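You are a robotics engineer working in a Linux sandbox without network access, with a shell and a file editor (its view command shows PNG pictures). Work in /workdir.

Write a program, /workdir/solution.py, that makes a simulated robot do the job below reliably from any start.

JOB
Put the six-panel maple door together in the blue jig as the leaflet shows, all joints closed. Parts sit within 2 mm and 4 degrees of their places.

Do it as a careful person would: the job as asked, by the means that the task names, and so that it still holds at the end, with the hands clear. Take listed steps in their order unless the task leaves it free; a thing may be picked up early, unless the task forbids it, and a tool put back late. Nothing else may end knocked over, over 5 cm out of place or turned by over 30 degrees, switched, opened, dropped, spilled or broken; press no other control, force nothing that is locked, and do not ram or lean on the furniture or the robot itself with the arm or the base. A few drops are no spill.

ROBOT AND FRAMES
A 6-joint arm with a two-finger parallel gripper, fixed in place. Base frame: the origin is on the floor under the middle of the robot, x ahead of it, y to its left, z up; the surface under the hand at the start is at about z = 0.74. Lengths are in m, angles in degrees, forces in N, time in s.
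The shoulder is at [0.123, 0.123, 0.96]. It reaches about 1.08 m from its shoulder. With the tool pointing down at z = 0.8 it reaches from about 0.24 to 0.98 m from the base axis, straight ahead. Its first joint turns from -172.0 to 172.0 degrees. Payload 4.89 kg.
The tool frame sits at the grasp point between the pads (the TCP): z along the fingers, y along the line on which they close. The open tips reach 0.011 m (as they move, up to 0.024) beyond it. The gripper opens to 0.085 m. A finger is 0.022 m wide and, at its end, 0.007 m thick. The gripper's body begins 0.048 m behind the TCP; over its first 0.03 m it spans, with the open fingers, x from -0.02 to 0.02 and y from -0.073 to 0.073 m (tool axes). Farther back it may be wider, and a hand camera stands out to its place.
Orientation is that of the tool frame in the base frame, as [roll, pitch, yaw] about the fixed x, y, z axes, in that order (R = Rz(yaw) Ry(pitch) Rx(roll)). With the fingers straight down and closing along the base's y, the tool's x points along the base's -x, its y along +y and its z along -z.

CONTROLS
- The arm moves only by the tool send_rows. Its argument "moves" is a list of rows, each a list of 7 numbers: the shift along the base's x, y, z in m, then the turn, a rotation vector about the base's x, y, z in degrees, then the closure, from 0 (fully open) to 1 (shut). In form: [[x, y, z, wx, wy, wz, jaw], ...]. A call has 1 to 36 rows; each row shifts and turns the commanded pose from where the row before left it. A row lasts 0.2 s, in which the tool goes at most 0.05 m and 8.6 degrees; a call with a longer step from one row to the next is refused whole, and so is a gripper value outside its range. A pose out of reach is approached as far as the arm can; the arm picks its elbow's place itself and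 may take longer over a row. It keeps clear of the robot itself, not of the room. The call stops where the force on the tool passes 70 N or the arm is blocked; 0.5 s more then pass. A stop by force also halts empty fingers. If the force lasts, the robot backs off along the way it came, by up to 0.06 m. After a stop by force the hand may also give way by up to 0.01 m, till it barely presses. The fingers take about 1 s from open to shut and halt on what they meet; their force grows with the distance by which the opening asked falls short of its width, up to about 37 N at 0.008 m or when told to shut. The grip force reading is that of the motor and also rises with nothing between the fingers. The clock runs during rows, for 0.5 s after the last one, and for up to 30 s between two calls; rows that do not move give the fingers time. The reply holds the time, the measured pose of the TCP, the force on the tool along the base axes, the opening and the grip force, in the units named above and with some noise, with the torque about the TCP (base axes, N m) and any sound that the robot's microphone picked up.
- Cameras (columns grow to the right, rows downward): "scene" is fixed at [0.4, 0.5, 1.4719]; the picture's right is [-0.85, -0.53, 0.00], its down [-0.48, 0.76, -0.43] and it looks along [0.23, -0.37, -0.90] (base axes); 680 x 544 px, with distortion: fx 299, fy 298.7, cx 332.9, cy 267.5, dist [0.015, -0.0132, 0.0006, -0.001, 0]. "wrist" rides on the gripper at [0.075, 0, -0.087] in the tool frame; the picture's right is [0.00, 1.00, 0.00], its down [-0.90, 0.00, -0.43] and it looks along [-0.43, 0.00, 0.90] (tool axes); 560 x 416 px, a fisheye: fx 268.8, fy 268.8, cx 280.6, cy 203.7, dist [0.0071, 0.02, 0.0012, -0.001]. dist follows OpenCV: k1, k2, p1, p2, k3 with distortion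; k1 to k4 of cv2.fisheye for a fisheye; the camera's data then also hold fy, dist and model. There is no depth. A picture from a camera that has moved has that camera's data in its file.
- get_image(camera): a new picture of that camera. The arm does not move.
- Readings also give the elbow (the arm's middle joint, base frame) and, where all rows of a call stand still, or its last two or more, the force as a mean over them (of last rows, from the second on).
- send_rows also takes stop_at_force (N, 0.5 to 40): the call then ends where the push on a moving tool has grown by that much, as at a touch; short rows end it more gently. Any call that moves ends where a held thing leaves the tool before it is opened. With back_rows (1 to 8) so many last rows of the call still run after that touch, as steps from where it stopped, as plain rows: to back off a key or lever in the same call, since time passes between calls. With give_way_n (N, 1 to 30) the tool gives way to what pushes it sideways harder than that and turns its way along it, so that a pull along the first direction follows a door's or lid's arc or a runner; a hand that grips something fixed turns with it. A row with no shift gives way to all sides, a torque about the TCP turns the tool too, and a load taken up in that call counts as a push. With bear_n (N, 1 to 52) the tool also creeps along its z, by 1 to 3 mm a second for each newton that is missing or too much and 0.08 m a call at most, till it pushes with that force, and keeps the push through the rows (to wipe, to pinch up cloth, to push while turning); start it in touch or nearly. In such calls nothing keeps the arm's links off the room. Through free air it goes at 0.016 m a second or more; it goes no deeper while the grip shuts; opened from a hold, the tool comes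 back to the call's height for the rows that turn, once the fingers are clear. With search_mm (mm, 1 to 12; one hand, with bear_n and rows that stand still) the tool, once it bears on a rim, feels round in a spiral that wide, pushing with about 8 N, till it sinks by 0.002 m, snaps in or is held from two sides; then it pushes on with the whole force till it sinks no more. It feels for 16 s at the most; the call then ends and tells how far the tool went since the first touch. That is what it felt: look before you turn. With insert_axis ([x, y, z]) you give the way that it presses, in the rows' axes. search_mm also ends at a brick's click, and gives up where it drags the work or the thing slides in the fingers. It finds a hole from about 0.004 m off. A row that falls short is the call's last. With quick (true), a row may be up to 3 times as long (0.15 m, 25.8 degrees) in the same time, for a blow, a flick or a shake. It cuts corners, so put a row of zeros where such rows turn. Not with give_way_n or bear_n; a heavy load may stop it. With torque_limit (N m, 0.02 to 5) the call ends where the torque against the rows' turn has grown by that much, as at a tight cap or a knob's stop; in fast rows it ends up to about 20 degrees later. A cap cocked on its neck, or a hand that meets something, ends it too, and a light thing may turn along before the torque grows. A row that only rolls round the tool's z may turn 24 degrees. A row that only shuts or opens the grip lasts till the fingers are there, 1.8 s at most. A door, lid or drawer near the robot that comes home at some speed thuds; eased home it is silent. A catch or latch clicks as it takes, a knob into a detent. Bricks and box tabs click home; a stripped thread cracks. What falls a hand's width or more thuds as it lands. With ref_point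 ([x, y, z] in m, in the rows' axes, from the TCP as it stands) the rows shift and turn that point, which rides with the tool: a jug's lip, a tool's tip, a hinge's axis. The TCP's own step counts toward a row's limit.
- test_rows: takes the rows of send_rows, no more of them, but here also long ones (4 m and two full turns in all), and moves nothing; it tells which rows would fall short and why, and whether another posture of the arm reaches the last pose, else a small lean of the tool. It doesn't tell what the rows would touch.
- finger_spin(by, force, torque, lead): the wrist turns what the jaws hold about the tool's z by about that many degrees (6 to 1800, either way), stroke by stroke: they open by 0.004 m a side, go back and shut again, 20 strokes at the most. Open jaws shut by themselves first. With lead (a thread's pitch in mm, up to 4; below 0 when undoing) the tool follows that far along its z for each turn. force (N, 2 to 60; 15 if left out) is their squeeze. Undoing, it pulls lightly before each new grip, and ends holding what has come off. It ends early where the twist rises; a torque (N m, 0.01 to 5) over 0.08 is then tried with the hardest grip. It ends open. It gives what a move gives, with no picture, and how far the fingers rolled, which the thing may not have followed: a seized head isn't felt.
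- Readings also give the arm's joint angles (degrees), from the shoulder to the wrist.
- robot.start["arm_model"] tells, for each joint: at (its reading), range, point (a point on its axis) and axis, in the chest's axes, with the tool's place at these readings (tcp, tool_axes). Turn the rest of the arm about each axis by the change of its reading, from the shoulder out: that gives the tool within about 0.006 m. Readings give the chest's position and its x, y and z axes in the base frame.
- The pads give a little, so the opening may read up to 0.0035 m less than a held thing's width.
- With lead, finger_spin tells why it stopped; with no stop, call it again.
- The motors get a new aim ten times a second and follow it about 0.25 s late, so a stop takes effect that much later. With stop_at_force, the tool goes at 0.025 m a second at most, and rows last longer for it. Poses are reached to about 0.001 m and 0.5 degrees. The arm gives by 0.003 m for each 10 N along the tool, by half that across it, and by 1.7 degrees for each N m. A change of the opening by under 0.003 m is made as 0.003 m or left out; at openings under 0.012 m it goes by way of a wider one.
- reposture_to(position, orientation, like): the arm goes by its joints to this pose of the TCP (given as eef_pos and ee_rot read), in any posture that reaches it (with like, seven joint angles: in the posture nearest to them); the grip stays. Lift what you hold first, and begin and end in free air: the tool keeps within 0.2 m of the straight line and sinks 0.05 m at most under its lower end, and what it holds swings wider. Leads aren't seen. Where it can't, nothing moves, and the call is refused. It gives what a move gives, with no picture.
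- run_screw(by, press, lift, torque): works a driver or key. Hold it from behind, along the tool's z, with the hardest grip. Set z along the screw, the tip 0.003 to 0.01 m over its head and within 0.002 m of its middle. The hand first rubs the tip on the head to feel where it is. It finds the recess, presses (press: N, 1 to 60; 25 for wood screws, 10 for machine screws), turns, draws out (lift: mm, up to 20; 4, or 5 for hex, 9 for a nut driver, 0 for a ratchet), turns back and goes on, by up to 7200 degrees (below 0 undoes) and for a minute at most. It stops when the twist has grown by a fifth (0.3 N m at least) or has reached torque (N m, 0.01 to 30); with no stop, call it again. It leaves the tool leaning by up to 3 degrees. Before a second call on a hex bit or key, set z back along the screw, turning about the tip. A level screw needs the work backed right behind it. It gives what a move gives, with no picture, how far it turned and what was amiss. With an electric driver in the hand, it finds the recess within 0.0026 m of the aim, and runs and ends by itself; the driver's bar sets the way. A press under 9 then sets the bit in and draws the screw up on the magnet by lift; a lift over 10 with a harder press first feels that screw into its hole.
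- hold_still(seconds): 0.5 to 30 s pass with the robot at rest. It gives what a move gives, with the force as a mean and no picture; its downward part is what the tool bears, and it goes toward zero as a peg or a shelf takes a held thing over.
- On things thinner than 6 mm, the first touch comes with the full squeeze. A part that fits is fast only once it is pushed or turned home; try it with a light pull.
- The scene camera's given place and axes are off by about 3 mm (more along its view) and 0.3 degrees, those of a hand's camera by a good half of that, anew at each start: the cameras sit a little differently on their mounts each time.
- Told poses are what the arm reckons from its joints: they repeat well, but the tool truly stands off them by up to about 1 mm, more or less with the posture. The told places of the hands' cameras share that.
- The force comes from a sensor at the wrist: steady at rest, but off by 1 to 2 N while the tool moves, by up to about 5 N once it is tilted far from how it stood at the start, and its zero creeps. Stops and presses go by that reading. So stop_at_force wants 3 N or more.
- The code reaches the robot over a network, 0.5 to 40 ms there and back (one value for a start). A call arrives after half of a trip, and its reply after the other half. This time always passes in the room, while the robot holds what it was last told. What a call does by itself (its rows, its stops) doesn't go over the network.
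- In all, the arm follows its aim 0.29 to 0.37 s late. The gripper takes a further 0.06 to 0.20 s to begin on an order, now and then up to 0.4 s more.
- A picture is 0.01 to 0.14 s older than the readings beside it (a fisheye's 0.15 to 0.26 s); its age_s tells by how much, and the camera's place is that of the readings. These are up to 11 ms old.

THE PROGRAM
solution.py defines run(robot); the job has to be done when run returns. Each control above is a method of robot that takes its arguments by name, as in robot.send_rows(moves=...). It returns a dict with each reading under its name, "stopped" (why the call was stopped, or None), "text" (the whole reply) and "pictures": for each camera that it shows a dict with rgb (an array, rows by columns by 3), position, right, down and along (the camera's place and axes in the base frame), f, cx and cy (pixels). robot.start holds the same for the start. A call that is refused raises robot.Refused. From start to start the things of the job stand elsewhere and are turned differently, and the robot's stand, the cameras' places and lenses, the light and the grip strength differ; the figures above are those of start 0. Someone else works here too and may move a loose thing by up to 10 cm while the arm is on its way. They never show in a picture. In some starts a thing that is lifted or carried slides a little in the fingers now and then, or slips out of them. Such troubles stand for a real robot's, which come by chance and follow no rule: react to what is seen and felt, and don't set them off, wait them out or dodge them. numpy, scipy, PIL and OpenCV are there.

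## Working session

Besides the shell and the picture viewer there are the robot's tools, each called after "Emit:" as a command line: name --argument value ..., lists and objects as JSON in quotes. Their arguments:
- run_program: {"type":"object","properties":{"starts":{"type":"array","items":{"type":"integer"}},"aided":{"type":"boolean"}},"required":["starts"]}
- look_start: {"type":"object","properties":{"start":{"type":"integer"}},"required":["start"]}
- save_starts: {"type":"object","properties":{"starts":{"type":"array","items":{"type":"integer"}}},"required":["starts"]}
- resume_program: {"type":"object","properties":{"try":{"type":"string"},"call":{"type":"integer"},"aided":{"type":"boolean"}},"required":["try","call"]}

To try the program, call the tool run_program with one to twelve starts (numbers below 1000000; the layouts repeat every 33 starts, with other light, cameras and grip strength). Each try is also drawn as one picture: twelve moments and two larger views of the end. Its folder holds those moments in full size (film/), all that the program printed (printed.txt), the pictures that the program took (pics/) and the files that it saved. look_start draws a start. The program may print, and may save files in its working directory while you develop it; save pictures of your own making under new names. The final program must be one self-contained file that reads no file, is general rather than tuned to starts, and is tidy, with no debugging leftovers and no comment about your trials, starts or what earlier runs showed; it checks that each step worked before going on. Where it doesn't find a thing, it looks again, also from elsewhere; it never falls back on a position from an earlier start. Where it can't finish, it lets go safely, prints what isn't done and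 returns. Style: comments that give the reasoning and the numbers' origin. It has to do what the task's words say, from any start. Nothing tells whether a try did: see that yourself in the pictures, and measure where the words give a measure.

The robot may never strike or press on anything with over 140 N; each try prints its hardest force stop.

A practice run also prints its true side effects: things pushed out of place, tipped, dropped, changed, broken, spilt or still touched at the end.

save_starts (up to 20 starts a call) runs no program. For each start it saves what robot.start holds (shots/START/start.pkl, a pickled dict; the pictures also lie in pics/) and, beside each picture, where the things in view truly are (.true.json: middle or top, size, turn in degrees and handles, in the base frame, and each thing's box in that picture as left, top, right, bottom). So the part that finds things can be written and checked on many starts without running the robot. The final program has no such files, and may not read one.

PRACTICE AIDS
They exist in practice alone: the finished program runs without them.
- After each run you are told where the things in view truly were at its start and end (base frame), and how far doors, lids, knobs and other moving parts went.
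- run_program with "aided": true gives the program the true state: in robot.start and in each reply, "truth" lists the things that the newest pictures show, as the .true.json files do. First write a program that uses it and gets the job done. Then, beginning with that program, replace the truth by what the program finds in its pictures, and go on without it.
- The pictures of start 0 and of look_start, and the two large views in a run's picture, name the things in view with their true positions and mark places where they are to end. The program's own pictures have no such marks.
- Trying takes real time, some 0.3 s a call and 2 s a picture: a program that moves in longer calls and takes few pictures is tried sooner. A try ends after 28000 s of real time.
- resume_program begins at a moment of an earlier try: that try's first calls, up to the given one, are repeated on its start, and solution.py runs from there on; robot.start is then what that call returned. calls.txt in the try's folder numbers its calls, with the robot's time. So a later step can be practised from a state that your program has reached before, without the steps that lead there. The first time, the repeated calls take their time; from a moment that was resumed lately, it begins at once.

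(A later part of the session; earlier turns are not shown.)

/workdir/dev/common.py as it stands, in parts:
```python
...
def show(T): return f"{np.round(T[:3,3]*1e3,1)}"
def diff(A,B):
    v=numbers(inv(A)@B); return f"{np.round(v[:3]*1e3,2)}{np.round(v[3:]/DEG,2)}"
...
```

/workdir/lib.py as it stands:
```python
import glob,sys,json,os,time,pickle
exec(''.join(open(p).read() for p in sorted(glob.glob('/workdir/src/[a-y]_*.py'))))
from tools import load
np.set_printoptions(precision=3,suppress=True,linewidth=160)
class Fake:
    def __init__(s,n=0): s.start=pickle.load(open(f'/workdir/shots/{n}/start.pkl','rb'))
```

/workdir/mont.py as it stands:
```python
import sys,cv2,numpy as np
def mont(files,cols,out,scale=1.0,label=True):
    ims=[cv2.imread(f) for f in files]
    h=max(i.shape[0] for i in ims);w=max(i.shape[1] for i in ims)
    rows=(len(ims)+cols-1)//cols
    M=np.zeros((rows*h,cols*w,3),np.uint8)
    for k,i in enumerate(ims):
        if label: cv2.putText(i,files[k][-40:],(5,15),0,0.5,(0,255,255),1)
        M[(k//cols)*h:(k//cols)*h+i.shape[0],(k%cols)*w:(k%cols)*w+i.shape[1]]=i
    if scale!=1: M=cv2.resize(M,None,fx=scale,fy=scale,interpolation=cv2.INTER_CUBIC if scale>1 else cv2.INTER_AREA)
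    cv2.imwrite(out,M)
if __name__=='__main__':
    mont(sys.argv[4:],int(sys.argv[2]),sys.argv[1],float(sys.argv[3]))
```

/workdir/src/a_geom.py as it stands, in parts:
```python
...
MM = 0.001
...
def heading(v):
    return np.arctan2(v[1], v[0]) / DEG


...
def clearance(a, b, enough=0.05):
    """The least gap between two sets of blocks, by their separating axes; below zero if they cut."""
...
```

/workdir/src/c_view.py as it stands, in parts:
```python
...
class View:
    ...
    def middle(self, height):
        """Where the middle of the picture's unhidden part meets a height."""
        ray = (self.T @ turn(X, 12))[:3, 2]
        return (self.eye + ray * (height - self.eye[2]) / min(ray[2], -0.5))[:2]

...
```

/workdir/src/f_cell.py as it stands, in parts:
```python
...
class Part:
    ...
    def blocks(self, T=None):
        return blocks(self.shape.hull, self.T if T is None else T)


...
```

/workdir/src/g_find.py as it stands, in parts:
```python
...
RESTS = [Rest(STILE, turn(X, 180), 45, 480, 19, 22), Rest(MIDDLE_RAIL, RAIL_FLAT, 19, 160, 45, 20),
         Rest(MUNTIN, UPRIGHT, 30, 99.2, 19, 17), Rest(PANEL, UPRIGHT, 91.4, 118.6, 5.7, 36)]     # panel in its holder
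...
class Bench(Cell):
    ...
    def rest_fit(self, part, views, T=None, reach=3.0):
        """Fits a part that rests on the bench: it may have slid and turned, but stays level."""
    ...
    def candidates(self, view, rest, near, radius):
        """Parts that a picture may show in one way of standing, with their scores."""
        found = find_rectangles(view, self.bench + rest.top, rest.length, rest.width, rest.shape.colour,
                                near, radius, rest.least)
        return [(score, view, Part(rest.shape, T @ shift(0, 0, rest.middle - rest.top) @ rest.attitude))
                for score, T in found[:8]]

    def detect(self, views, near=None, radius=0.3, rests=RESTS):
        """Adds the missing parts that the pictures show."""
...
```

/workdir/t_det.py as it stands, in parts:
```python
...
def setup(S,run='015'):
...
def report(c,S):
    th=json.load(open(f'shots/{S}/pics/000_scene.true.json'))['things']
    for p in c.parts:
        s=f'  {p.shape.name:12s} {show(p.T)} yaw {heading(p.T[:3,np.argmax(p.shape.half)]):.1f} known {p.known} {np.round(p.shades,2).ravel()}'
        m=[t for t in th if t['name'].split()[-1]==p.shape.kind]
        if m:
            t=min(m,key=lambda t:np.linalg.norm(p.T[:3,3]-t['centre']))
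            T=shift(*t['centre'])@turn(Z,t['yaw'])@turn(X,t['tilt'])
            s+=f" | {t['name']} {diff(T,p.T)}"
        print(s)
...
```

```bash
cd /workdir && sed -i "s|    th=json.load(open(f'shots/{S}/pics/000_scene.true.json'))\['things'\]|    f=f'shots/{S}/pics/000_scene.true.json'; th=json.load(open(f))['things'] if os.path.exists(f) else []|" t_det.py && python3 t_det.py 9 3 4 14 17 19 | cut -c1-150 | grep -v panel; python3 mont.py view/m.png 3 0.9 $(ls runs/015_start1/pics/*wrist.png | tail -6)
```

```text
9 missing ['muntin'] 4.1 keep [array([1.  , 0.57, 0.84, 0.24, 0.1 , 0.16]), array([ 1.02, -0.4 ,  0.81,  0.08,  0.08,  0.07])]
  stile        [476.7 202.7 762.7] yaw 92.4 known True [0.   1.   5.06 1.  ]
  stile        [562.7 238.9 762.7] yaw 95.2 known True [0.   1.   4.52 0.43]
  middle rail  [571.  653.9 749.7] yaw 90.8 known False [0. 1. 0. 1.]
  middle rail  [634.9 650.2 749.7] yaw 91.4 known False [1.64 0.92 0.   1.  ]
  middle rail  [494.8 602.  749.7] yaw 91.9 known False [0. 1. 0. 1.]
  end rail     [734.9 640.4 749.7] yaw 78.5 known True [2.16 0.89 0.   1.  ]
  muntin       [ 814.7 -184.4  755.2] yaw 8.7 known True [0. 1. 0. 1.]
  muntin       [ 713.1 -348.9  755.2] yaw 128.6 known True [0. 1. 0. 1.]
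3 missing [] 4.0 keep [array([1.07, 0.65, 0.84, 0.25, 0.1 , 0.16]), array([ 1.13, -0.34,  0.81,  0.08,  0.08,  0.07])]
  stile        [605.1 301.6 763.1] yaw 97.5 known True [0.   1.   4.94 1.  ] | maple stile [ 0.43 -0.03 -1.14][  0.    -0.   179.51]
  stile        [670.8 238.  763.1] yaw 89.9 known True [0.   1.   4.51 0.37] | maple stile [ 1.02 -0.19  1.14][  0.12 180.     0.  ]
  middle rail  [584.4 703.4 750.1] yaw 79.3 known False [0. 1. 0. 1.] | end rail [-0.43  1.14  0.7 ][   0.   -179.71   -0.  ]
  end rail     [742.4 685.3 750.1] yaw 85.9 known True [2.19 0.88 0.   1.  ] | middle rail [0.53 1.14 1.64][  0.   179.88   0.  ]
  end rail     [837.9 654.6 750.1] yaw 104.1 known True [2.44 0.94 0.   1.  ] | end rail [-0.47  1.14  1.33][  -0.   -179.93   -0.  ]
  middle rail  [671.3 663.9 750.1] yaw 92.0 known False [1.74 0.88 0.   1.  ] | middle rail [-0.71  1.14  1.07][   0.   -179.99   -0.  ]
  muntin       [ 819.9 -299.3  755.6] yaw 48.6 known True [0. 1. 0. 1.] | maple muntin [-0.4  -1.48  0.64][ 0.    0.   -0.39]
  muntin       [ 583.2 -287.3  755.6] yaw 136.2 known True [0. 1. 0. 1.] | maple muntin [-1.07  0.81  0.64][0.   0.   0.16]
  muntin       [996.7 128.  755.6] yaw 166.4 known True [0. 1. 0. 1.] | maple muntin [-0.09 -1.02  0.64][  -0.     -0.   -179.58]
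4 missing [] 4.5 keep [array([0.96, 0.43, 0.84, 0.24, 0.1 , 0.16]), array([ 1.04, -0.44,  0.81,  0.08,  0.08,  0.07])]
  stile        [474.  153.6 762.5] yaw 92.7 known True [0.   1.   5.09 0.99] | maple stile [-0.6  -0.02 -0.45][   0.      0.   -179.67]
  stile        [539.1 160.  762.5] yaw 87.1 known True [0.   1.   4.76 0.45] | maple stile [-0.97  0.06  0.45][   0.16 -180.     -0.  ]
  middle rail  [639.8 568.1 749.5] yaw 90.8 known False [1.66 0.8  0.   1.  ] | middle rail [-1.19  0.45 -1.09][  0.   179.82   0.  ]
  end rail     [720.1 556.  749.5] yaw 97.9 known True [2.41 0.95 0.   1.  ] | end rail [0.1  0.45 0.03][  0.   179.88   0.  ]
  middle rail  [561.8 540.7 749.5] yaw 81.8 known False [0. 1. 0. 1.] | middle rail [-0.28  0.45 -0.63][ -0.   179.79   0.  ]
  middle rail  [474.5 553.1 749.5] yaw 97.0 known False [0. 1. 0. 1.] | end rail [-0.39  0.45 -1.15][ -0.   179.95   0.  ]
  muntin       [ 720.2 -435.8  755. ] yaw 108.2 known True [0. 1. 0. 1.] | maple muntin [-0.1   0.27 -0.05][  -0.     -0.   -179.85]
  muntin       [ 871.7 -152.5  755. ] yaw 58.7 known True [0. 1. 0. 1.] | maple muntin [-0.28 -0.47 -0.05][  0.     0.   179.68]
  muntin       [ 610.7 -397.2  755. ] yaw 15.5 known True [0. 1. 0. 1.] | maple muntin [-0.84 -0.61 -0.05][  -0.     -0.   -179.55]
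14 missing [] 3.7 keep [array([1.13, 0.51, 0.84, 0.25, 0.1 , 0.16]), array([ 1.13, -0.44,  0.81,  0.08,  0.08,  0.07])]
  stile        [583.5 172.3 761.4] yaw 81.1 known True [0.   1.   5.08 1.  ] | maple stile [0.89 1.36 0.58][  0.    -0.   179.86]
  stile        [678.4 138.7 761.4] yaw 90.4 known True [0.   1.   4.44 0.33] | maple stile [-0.26  1.64 -0.58][180.     0.63   0.  ]
  middle rail  [670.9 500.9 748.4] yaw 90.8 known False [0. 1. 0. 1.] | middle rail [-1.1  -0.58  0.06][ -0.   179.83   0.  ]
  middle rail  [590.6 580.  748.4] yaw 87.3 known False [0. 1. 0. 1.] | end rail [-1.36 -0.58  0.05][  -0.  -179.7   -0. ]
  middle rail  [758.6 581.2 748.4] yaw 89.4 known False [1.8  0.89 0.   1.  ] | middle rail [-1.44 -0.58  0.82][   0.   -179.56   -0.  ]
  end rail     [856.2 608.3 748.4] yaw 71.0 known True [2.24 0.96 0.   1.  ] | end rail [-1.52 -0.58  1.23][   0.   -179.99   -0.  ]
  muntin       [ 967.7 -196.7  753.9] yaw 75.9 known True [0. 1. 0. 1.] | maple muntin [ 0.07 -1.34 -1.08][  0.     0.   179.88]
  muntin       [900.2 101.6 753.9] yaw 30.0 known True [0. 1. 0. 1.] | maple muntin [-0.94  0.06 -1.08][ 0.    0.   -0.04]
  muntin       [ 725.6 -437.1  753.9] yaw 137.8 known True [0. 1. 0. 1.] | maple muntin [-0.23 -0.31 -1.08][  0.    0.  179.8]
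17 missing [] 3.7 keep [array([0.99, 0.57, 0.84, 0.25, 0.1 , 0.16]), array([ 1.09, -0.45,  0.81,  0.07,  0.08,  0.07])]
  stile        [499.  201.7 762. ] yaw 91.3 known True [0.   1.   5.15 1.  ]
  stile        [631.8  71.6 762. ] yaw 94.8 known True [0.   1.   4.46 0.45]
  middle rail  [694.5 564.3 749. ] yaw 90.0 known False [1.67 0.74 0.   1.  ]
  end rail     [757.8 579.5 749. ] yaw 88.9 known True [2.42 0.91 0.   1.  ]
  middle rail  [624.8 584.5 749. ] yaw 89.6 known False [0. 1. 0. 1.]
  middle rail  [543.5 600.1 749. ] yaw 93.3 known False [0. 1. 0. 1.]
  muntin       [ 575.  -419.5  754.5] yaw 96.0 known True [0. 1. 0. 1.]
  muntin       [ 843.2 -350.5  754.5] yaw 26.5 known True [0. 1. 0. 1.]
  muntin       [876.3 -45.8 754.5] yaw 99.1 known True [0. 1. 0. 1.]
  stile        [693.7  42.2 762.8] yaw 88.2 known True [0.   1.   4.72 0.44]
  stile        [636.5  16.  762.8] yaw 88.9 known True [0.   1.   5.05 0.99]
  middle rail  [707.1 492.3 749.8] yaw 86.2 known False [0. 1. 0. 1.]
  end rail     [856.8 510.2 749.8] yaw 78.8 known True [2.04 0.86 0.   1.  ]
  end rail     [952.4 534.7 749.8] yaw 87.9 known True [2.58 0.97 0.   1.  ]
  middle rail  [618.3 478.2 749.8] yaw 97.5 known False [0. 1. 0. 1.]
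  muntin       [749.1  -3.9 755.3] yaw 87.3 known True [0. 1. 0. 1.]
  muntin       [1063.3 -244.3  755.3] yaw 102.0 known True [0. 1. 0. 1.]
```

View /workdir/view/m.png

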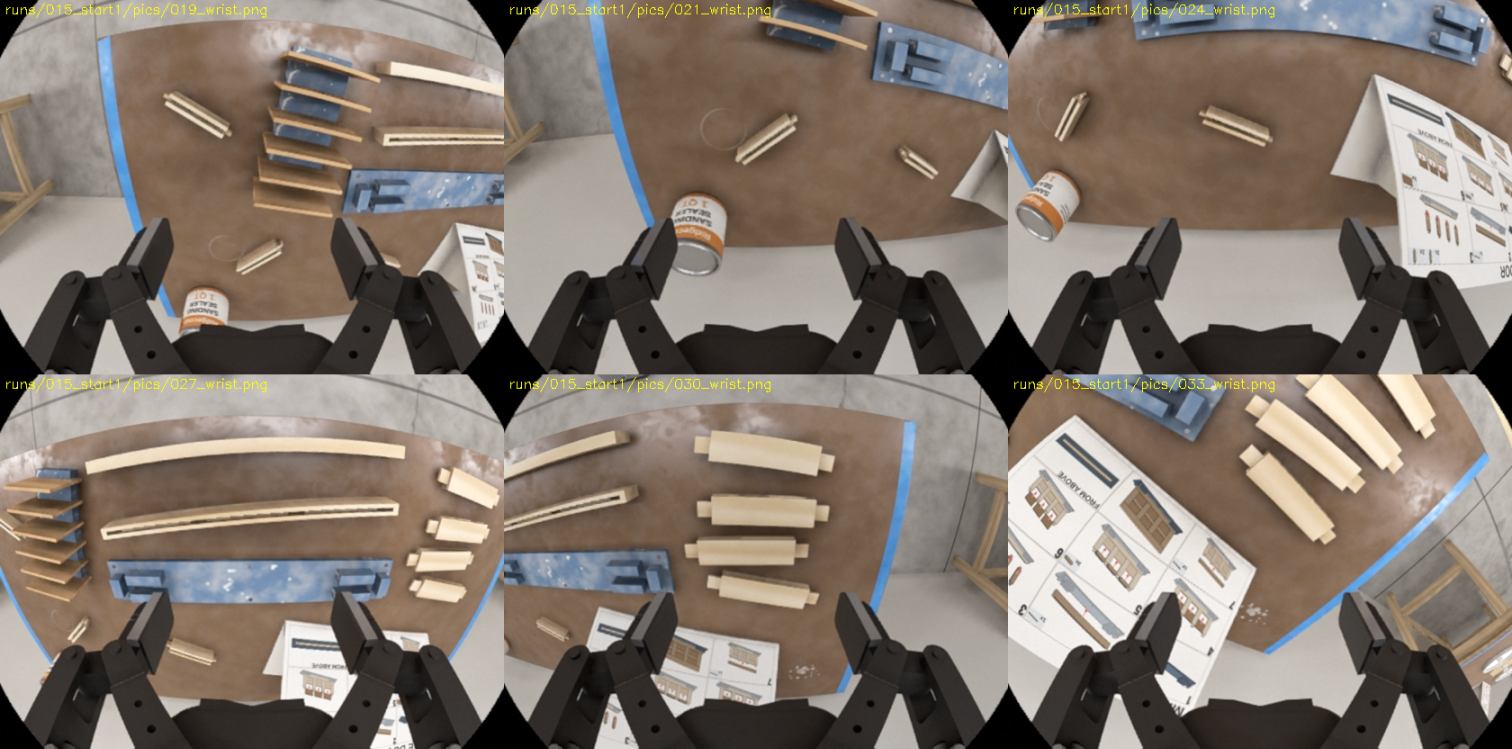

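```bash
cd /workdir && cat > t_det2.py <<'EOF'
from t_det import *
for S in map(int,sys.argv[1:]):
    c,V,n=setup(S); 
    rest=RESTS[2]; c.detect(V[n:],rests=[RESTS[0],RESTS[1],RESTS[3]])
    rest.least=10
    print(S)
    for i,v in enumerate(V[n:]):
        for score,view,part in c.candidates(v,rest,v.middle(c.bench),0.3):
            taken = np.vstack([p.blocks() for p in [*c.parts, c.jig]])
            if clearance(part.blocks(), taken) < -2 * MM: continue
            f=c.rest_fit(part,[v]); g=c.rest_fit(part,[v],reach=5.0)
            print('  view',i,round(score,1),show(part.T),round(heading(part.T[:3,0])),'sup',round(f.support,2),f.count,diff(part.T,f.T),round(g.support,2))
EOF
python3 t_det2.py 1 9 19 2
```

```text
1
  view 0 29.6 [ 647.4 -380.9  756. ] 54 sup 0.9 127 [ 1.71 -0.88  0.  ][0.   0.   2.29] 0.9
  view 0 17.8 [ 921.5 -291.   756. ] 132 sup 0.4 60 [ 2.09 -2.09  0.  ][ 0.    0.   -2.65] 0.4
  view 0 17.5 [ 718.7 -186.1  756. ] 72 sup 0.22 9 [0.12 3.26 0.  ][ 0.    0.   -1.45] 0.19
  view 1 30.7 [ 928.6 -292.6  756. ] 132 sup 0.44 59 [1.45 0.21 0.  ][ 0.    0.   -2.66] 0.45
  view 1 16.6 [972.7  12.2 756. ] 66 sup 0.68 117 [ 2.93 -0.68  0.  ][ 0.    0.   -0.21] 0.73
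  view 1 12.7 [1170.1 -403.2  756. ] 54 sup 0.23 31 [-1.56 -0.15  0.  ][ 0.    0.   -0.58] 0.1
  view 1 11.3 [1064.2 -403.5  756. ] 90 sup 0.15 27 [1.91 0.09 0.  ][ 0.    0.   -1.98] 0.15
  view 1 10.3 [1170.9 -380.7  756. ] 12 sup 0.23 31 [-1.85  3.09  0.  ][ 0.    0.   -0.06] 0.22
  view 2 39.8 [965.2  20.4 756. ] 66 sup 0.45 60 [0.17 0.99 0.  ][ 0.    0.   -0.21] 0.45
  view 2 19.3 [ 923.3 -263.9  756. ] 126 sup 0.29 88 [-0.48  0.15  0.  ][0.   0.   3.49] 0.29
  view 2 12.4 [914.1 308.2 756. ] 84 sup 0.09 54 [ 4.55 -0.36  0.  ][ 0.    0.   -6.39] 0.14
  view 2 12.0 [903.7 260.1 756. ] 72 sup 0.27 49 [-0.87  0.32  0.  ][0.   0.   5.25] 0.27
  view 2 10.6 [927.4 346.7 756. ] 66 sup 0.23 35 [ 1.12 -0.49  0.  ][ 0.    0.   -0.66] 0.24
  view 2 10.3 [907.5 284.5 756. ] 78 sup 0.18 53 [-2.02 -1.18  0.  ][ 0.    0.   -0.58] 0.18
  view 5 15.0 [935.3 441.3 756. ] 66 sup 0.34 46 [-0.31  0.29  0.  ][ 0.    0.   -1.45] 0.32
  view 5 14.4 [963.3 583.6 756. ] 66 sup 0.27 37 [ 4.24 -1.24  0.  ][ 0.    0.   -0.66] 0.27
  view 5 11.9 [941.2 485.9 756. ] 90 sup 0.06 25 [-3.74  0.1   0.  ][0.   0.   0.84] 0.11
  view 5 11.5 [961.4 342.2 756. ] 132 sup 0.15 27 [-3.92  0.44  0.  ][0.   0.   0.65] 0.18
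9
  view 0 28.0 [ 814.5 -184.1  755.2] 12 sup 0.73 120 [-1.02  0.03  0.  ][ 0.    0.   -3.19] 0.73
  view 0 26.0 [ 709.1 -347.9  755.2] 126 sup 0.64 117 [-2.32 -1.63  0.  ][0.  0.  2.4] 0.64
  view 0 19.4 [ 563.9 -148.7  755.2] 108 sup 0.14 6 [-1.68  3.94  0.  ][ 0.    0.   -1.07] 0.0
  view 1 35.8 [ 812.4 -184.   755.2] 6 sup 0.77 125 [ 2.19 -0.72  0.  ][0.   0.   2.67] 0.82
  view 1 35.3 [ 712.7 -348.5  755.2] 126 sup 0.91 131 [-0.54 -0.04  0.  ][0.   0.   2.56] 0.91
  view 1 18.7 [1044.9 -338.7  755.2] 30 sup 0.3 39 [0.23 2.45 0.  ][0.   0.   2.02] 0.1
  view 1 15.2 [1032.3 -355.   755.2] 42 sup 0.2 27 [2.74 2.51 0.  ][0.   0.   1.27] 0.25
  view 1 15.2 [1009.6 -327.5  755.2] 168 sup 0.2 27 [-1.64 -0.98  0.  ][ 0.    0.   -1.35] 0.18
  view 2 38.2 [968.3 149.9 755.2] 120 sup 0.43 59 [-1.48 -1.03  0.  ][ 0.    0.   -2.81] 0.43
  view 2 21.6 [ 818.6 -182.6  755.2] 12 sup 0.94 125 [-3.57  0.07  0.  ][ 0.   0.  -3.2] 1.0
  view 2 11.7 [878.9 366.  755.2] 90 sup 0.18 25 [-0.24  0.47  0.  ][0.   0.   1.79] 0.19
  view 5 14.6 [844.6 548.9 755.2] 84 sup 0.25 41 [1.35 0.63 0.  ][0.   0.   0.02] 0.25
  view 5 13.8 [819.7 693.7 755.2] 84 sup 0.31 41 [ 2.17 -0.81  0.  ][0.   0.   0.99] 0.3
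  view 5 12.1 [893.6 340.1 755.2] 138 sup 0.16 23 [-4.59  1.35  0.  ][0.   0.   1.81] 0.21
  view 5 11.6 [828.9 606.5 755.2] 114 sup 0.24 31 [ 1.85 -0.15  0.  ][0.   0.   1.57] 0.22
19
  view 0 33.3 [ 666.7 -474.5  755.3] 30 sup 0.5 69 [1.86 1.55 0.  ][ 0.    0.   -1.36] 0.5
  view 0 26.7 [ 706.5 -350.7  755.3] 114 sup 0.29 38 [-0.36  0.33  0.  ][ 0.   0.  -2.3] 0.28
  view 0 24.4 [ 713.9 -378.4  755.3] 96 sup 0.29 38 [0.58 1.15 0.  ][0.   0.   1.37] 0.2
  view 0 18.0 [ 720.8 -407.6  755.3] 96 sup 0.27 43 [1.31 0.08 0.  ][0.   0.   1.86] 0.32
  view 1 35.3 [1064.3 -246.7  755.3] 102 sup 1.0 126 [2.49 0.5  0.  ][ 0.  0. -0.] 1.0
  view 1 13.4 [1121.1 -478.8  755.3] 126 sup 0.33 43 [-1.02 -1.34  0.  ][ 0.    0.   -2.67] 0.19
  view 1 11.7 [1211.2 -473.9  755.3] 66 sup 0.32 45 [2.34 0.17 0.  ][ 0.    0.   -0.55] 0.31
  view 2 29.0 [1063.3 -242.   755.3] 102 sup 0.71 122 [-1.92  1.19  0.  ][ 0.    0.   -0.17] 0.71
  view 2 16.1 [1047.6  283.5  755.3] 66 sup 0.26 35 [ 1.49 -1.91  0.  ][0.   0.   0.88] 0.23
  view 2 11.3 [1044.7  248.8  755.3] 90 sup 0.23 31 [-3.62  0.87  0.  ][ 0.    0.   -3.94] 0.23
  view 2 11.1 [1115.1  308.7  755.3] 42 sup 0.13 18 [2.71 0.75 0.  ][0.   0.   0.22] 0.15
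  view 2 10.3 [1112.9  288.8  755.3] 42 sup 0.17 23 [5.92 1.58 0.  ][ 0.    0.   -3.23] 0.16
  view 3 46.0 [749.3  -5.6 755.3] 84 sup 1.0 132 [1.61 0.36 0.  ][0.   0.   3.35] 1.0
  view 5 10.5 [1130.9  401.4  755.3] 174 sup 0.27 48 [-0.37 -0.15  0.  ][ 0.    0.   -4.76] 0.27
  view 5 10.4 [1045.9  523.2  755.3] 66 sup 0.31 40 [ 3.88 -2.27  0.  ][0.   0.   1.35] 0.3
2
  view 0 31.0 [ 625.5 -293.7  755. ] 60 sup 0.91 131 [-0.86  0.7   0.  ][ 0.    0.   -0.64] 0.91
  view 0 26.9 [ 841.1 -251.7  755. ] 174 sup 0.73 120 [-3.24 -1.03  0.  ][ 0.    0.   -2.82] 0.73
  view 0 16.0 [ 703.6 -107.2  755. ] 90 sup 0.0 1 [-0.35 -2.96  0.  ][ 0.    0.   -0.74] 0.0
  view 0 16.0 [754.9 -87.2 755. ] 78 sup 0.18 8 [-0.37  4.14  0.  ][0.   0.   1.46] 0.08
  view 1 27.1 [ 843.6 -251.6  755. ] 174 sup 0.73 124 [-1.37 -0.45  0.  ][ 0.    0.   -2.87] 0.77
  view 1 15.3 [1065.7 -305.   755. ] 90 sup 0.15 31 [-0.94  0.48  0.  ][0.   0.   0.69] 0.1
  view 1 15.3 [1165.  -310.9  755. ] 66 sup 0.36 50 [-4.52  3.59  0.  ][ 0.    0.   -2.01] 0.36
  view 1 13.7 [ 885.5 -256.   755. ] 174 sup 0.14 58 [-2.39  1.68  0.  ][ 0.    0.   -2.86] 0.23
  view 1 13.1 [1078.  -283.4  755. ] 36 sup 0.21 29 [ 2.24 -0.08  0.  ][0.   0.   0.82] 0.17
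  view 2 27.5 [1071.   143.9  755. ] 150 sup 0.64 120 [-2.2  1.3  0. ][0.   0.   0.36] 0.64
  view 2 15.3 [925.6 459.3 755. ] 72 sup 0.21 29 [ 2.5  -0.35  0.  ][ 0.    0.   -0.67] 0.21
  view 5 13.8 [960.6 784.8 755. ] 66 sup 0.2 37 [0.52 0.48 0.  ][0.   0.   3.35] 0.2
  view 5 11.1 [941.  633.4 755. ] 66 sup 0.3 46 [0.24 1.1  0.  ][0.  0.  2.6] 0.2
  view 5 11.1 [942.  695.4 755. ] 96 sup 0.1 24 [-0.71  0.29  0.  ][ 0.    0.   -1.03] 0.1
  view 5 11.0 [938.5 435.  755. ] 138 sup 0.16 22 [0.96 0.45 0.  ][0.   0.   0.86] 0.17
```

```bash
cd /workdir && cat t_reach.py | head -70; cat runs/014_start0/printed.txt | cut -c1-200 | head -30; sed -n 1,12p runs/014_start0/calls.txt | cut -c1-200
```

```text
from lib import *
a=Arm(Fake())
for s in range(20):
    f=f'/workdir/shots/{s}/pics/000_scene.true.json'
    if not os.path.exists(f): continue
    R=[t for t in json.load(open(f))['things'] if 'rail' in t['name']]
    out=[]
    for t,d in ((R[0],-90),(R[2],90),(R[3],90)):
        o=[]
        for tilt in (10,20,30,40,50):
            for off in range(0,90,10):
                T=shift(*t['centre'])@turn(Z,t['yaw']+d)@shift(-off*MM,0,0.012)@pointing_down(0,tilt)
                if a.solve(T) is not None and a.solve(shift(0,0,0.04)@T) is not None: o.append(f'{off:2d}'); break
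            else: o.append(' -')
        out.append(f"{t['centre'][:2]} {t['yaw']:3.0f} "+' '.join(o))
    print(s,' | '.join(out))
rail [ 0.19 -0.39 -0.79][0.   0.24 0.  ] 0.9411764705882353 132 [0.04 0.15 0.08 0.83 0.7  0.87]
shut [-0.81 -0.28 -0.47][-0.2 -0.1  0.1] F [ 1.61 -0.89 -0.27] Tq [0.16 0.22 0.25] w 44.8  t 72.5
hover tip [-0.48  2.38 29.36][ 0.7   0.03 -0.13] stile [ 0.62  0.99 -0.09][0.21 0.   0.05] F [ 0.03 -0.68 -0.16] slip [ 0.45 -0.03 -0.05]
SAVED s2 clock 81.7
0 0 22 tip [-0.08  0.91 21.96][ 0.05 -0.23 -0.13] stile [ 0.19  0.76 -0.06][0.17 0.   0.06] F [ 0.22 -0.66 -0.24] slip [-0.15 -0.01 -0.01]
0 0 18 tip [ 0.    0.55 17.61][ 0.05 -0.25 -0.18] stile [ 0.32  0.68 -0.06][0.16 0.   0.03] F [ 0.85 -0.98 -0.54] slip [-0.   -0.   -0.02]
  up tip [-0.06  1.03 28.06][ 0.24 -0.26 -0.13] stile [ 0.46  0.51 -0.06][0.27 0.   0.06] F [ 0.3  -0.39 -1.08] slip [ 0.08 -0.02  0.04]
0 1.5 22 tip [-0.36  1.78 22.69][-0.24 -0.3  -0.05] stile [-0.12  0.62  0.01][-0.47  0.    0.04] F [ 0.79 -0.31  1.26] slip [-0.1   0.    0.03]
0 1.5 18 tip [-0.84  0.93 17.61][-0.24  0.02 -0.03] stile [-0.17  0.38  0.03][-0.55  0.    0.09] F [ 1.11 -0.56 -0.52] slip [-0.17  0.01 -0.01]
  up tip [-0.87  1.63 27.33][-0.41  0.01 -0.06] stile [ 0.41  0.15 -0.04][0.19 0.   0.07] F [ 0.36 -0.63 -1.15] slip [-0.35  0.01 -0.  ]
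0 -1.5 22 tip [-0.05  0.08 21.77][ 0.44 -0.14 -0.07] stile [ 0.13  0.27 -0.03][0.19 0.   0.07] F [ 0.23 -0.87 -0.52] slip [ 0.15 -0.02 -0.  ]
0 -1.5 18 tip [ 0.02 -0.08 17.89][ 0.44 -0.13 -0.1 ] stile [ 0.28  0.39 -0.05][0.27 0.   0.07] F [ 0.08 -0.25 -0.16] slip [-0.01  0.   -0.02]
  up tip [-0.09 -0.22 28.04][ 0.36 -0.13 -0.17] stile [-0.01  0.11 -0.02][0.21 0.   0.05] F [ 0.15 -0.61 -1.01] slip [-0.07  0.03 -0.07]
0 2.5 22 tip [-0.46  3.37 23.71][ 0.19 -0.09 -0.15] stile [ 0.13 -0.04 -0.02][0.19 0.   0.07] F [-0.57 -0.54  3.7 ] slip [-0.04 -0.03  0.02]
0 2.5 18 tip [-0.32  3.79 23.65][-0.   -0.01 -0.08] stile [ 0.47  0.3  -0.05][0.2  0.   0.08] F [-1.53 -0.05 11.98] slip [0.16 0.   0.04]
  up tip [ 0.    4.26 27.61][ 0.28 -0.13 -0.14] stile [ 0.39  0.19 -0.04][0.19 0.   0.06] F [ 0.04 -0.46 -0.72] slip [-0.2   0.01 -0.03]
0 -2.5 22 tip [-0.09 -0.49 22.05][ 0.48 -0.16 -0.11] stile [ 0.33  0.39 -0.05][0.24 0.   0.07] F [ 0.03 -0.31 -0.02] slip [ 0.19 -0.03  0.02]
0 -2.5 18 tip [-0.06 -0.76 17.77][ 0.49 -0.14 -0.09] stile [ 0.77  0.46 -0.09][0.4  0.   0.06] F [-0.08 -0.56 -0.54] slip [-0.01  0.02  0.02]
  up tip [-0.11 -0.77 27.93][ 0.46 -0.11 -0.13] stile [ 0.32  0.22 -0.04][0.21 0.   0.08] F [ 0.03 -0.82 -1.06] slip [-0.03  0.02 -0.05]
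0 3.5 22 tip [-0.46  4.55 23.69][ 0.21 -0.1  -0.04] stile [ 0.19  0.14 -0.03][0.26 0.   0.06] F [-0.63 -0.69  3.63] slip [-0.06 -0.02  0.1 ]
0 3.5 18 tip [-0.29  4.57 23.66][-0.15 -0.03  0.06] stile [ 0.41  0.3  -0.05][0.2  0.   0.06] F [-1.7  -0.24 10.16] slip [-0.06 -0.01  0.09]
  up tip [ 0.04  5.36 27.47][ 0.25 -0.11  0.04] stile [ 0.37  0.21 -0.03][0.1  0.   0.08] F [-0.28 -0.73 -0.96] slip [ 0.07  0.01 -0.04]
1.5 0 18 tip [ 1.39  0.23 18.  ][ 0.21 -0.13  0.05] stile [ 0.44  0.31 -0.02][-0.26  0.    0.06] F [ 0.73 -0.7  -0.2 ] slip [ 0.11 -0.01  0.01]
1.5 0 12 tip [ 0.77  0.81 12.11][ 0.34 -0.08  0.05] stile [0.14 0.44 0.01][-0.58  0.    0.06] F [ 1.11 -0.51 -0.43] slip [0.14 0.   0.01]
1.5 0 8 tip [0.11 0.52 7.63][0.24 0.13 0.01] stile [ 0.25  0.67 -0.07][0.28 0.   0.05] F [ 0.99 -1.63  0.55] slip [-0.13  0.03 -0.01]
  up tip [ 1.52  1.09 28.11][ 0.15 -0.08 -0.01] stile [ 0.16  0.67 -0.06][0.3  0.   0.07] F [ 0.35 -0.43 -1.12] slip [-0.2   0.01 -0.03]
-2.5 0 18 tip [-2.95  0.41 17.93][ 0.04 -0.11  0.01] stile [ 0.41  0.89 -0.08][0.19 0.   0.07] F [ 0.85 -0.32 -0.11] slip [ 0.01 -0.03 -0.01]
-2.5 0 12 tip [-2.21  1.89 12.59][ 0.77 -0.32  0.09] stile [ 0.37  0.72 -0.07][0.24 0.   0.07] F [0.69 0.58 1.45] slip [0.71 0.01 0.05]
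-2.5 0 8 tip [-0.57  0.53 11.19][-0.23 -0.78  0.13] stile [ 0.36  0.84 -0.08][0.26 0.   0.05] F [0.09 2.49 7.32] slip [-0.69  0.   -0.07]
  up tip [-2.62  0.86 28.1 ][ 0.15 -0.13 -0.03] stile [-0.28  0.91 -0.04][0.17 0.   0.04] F [ 0.29 -0.5  -1.23] slip [-0.04 -0.04  0.02]
1 3.4 s send_rows
2 3.4 s get_image
3 7.9 s send_rows
4 7.9 s get_image
5 15.9 s send_rows
6 15.9 s get_image
7 21.0 s send_rows
8 21.1 s get_image
9 24.8 s send_rows
10 24.8 s get_image
11 26.6 s send_rows
12 31.1 s send_rows
```

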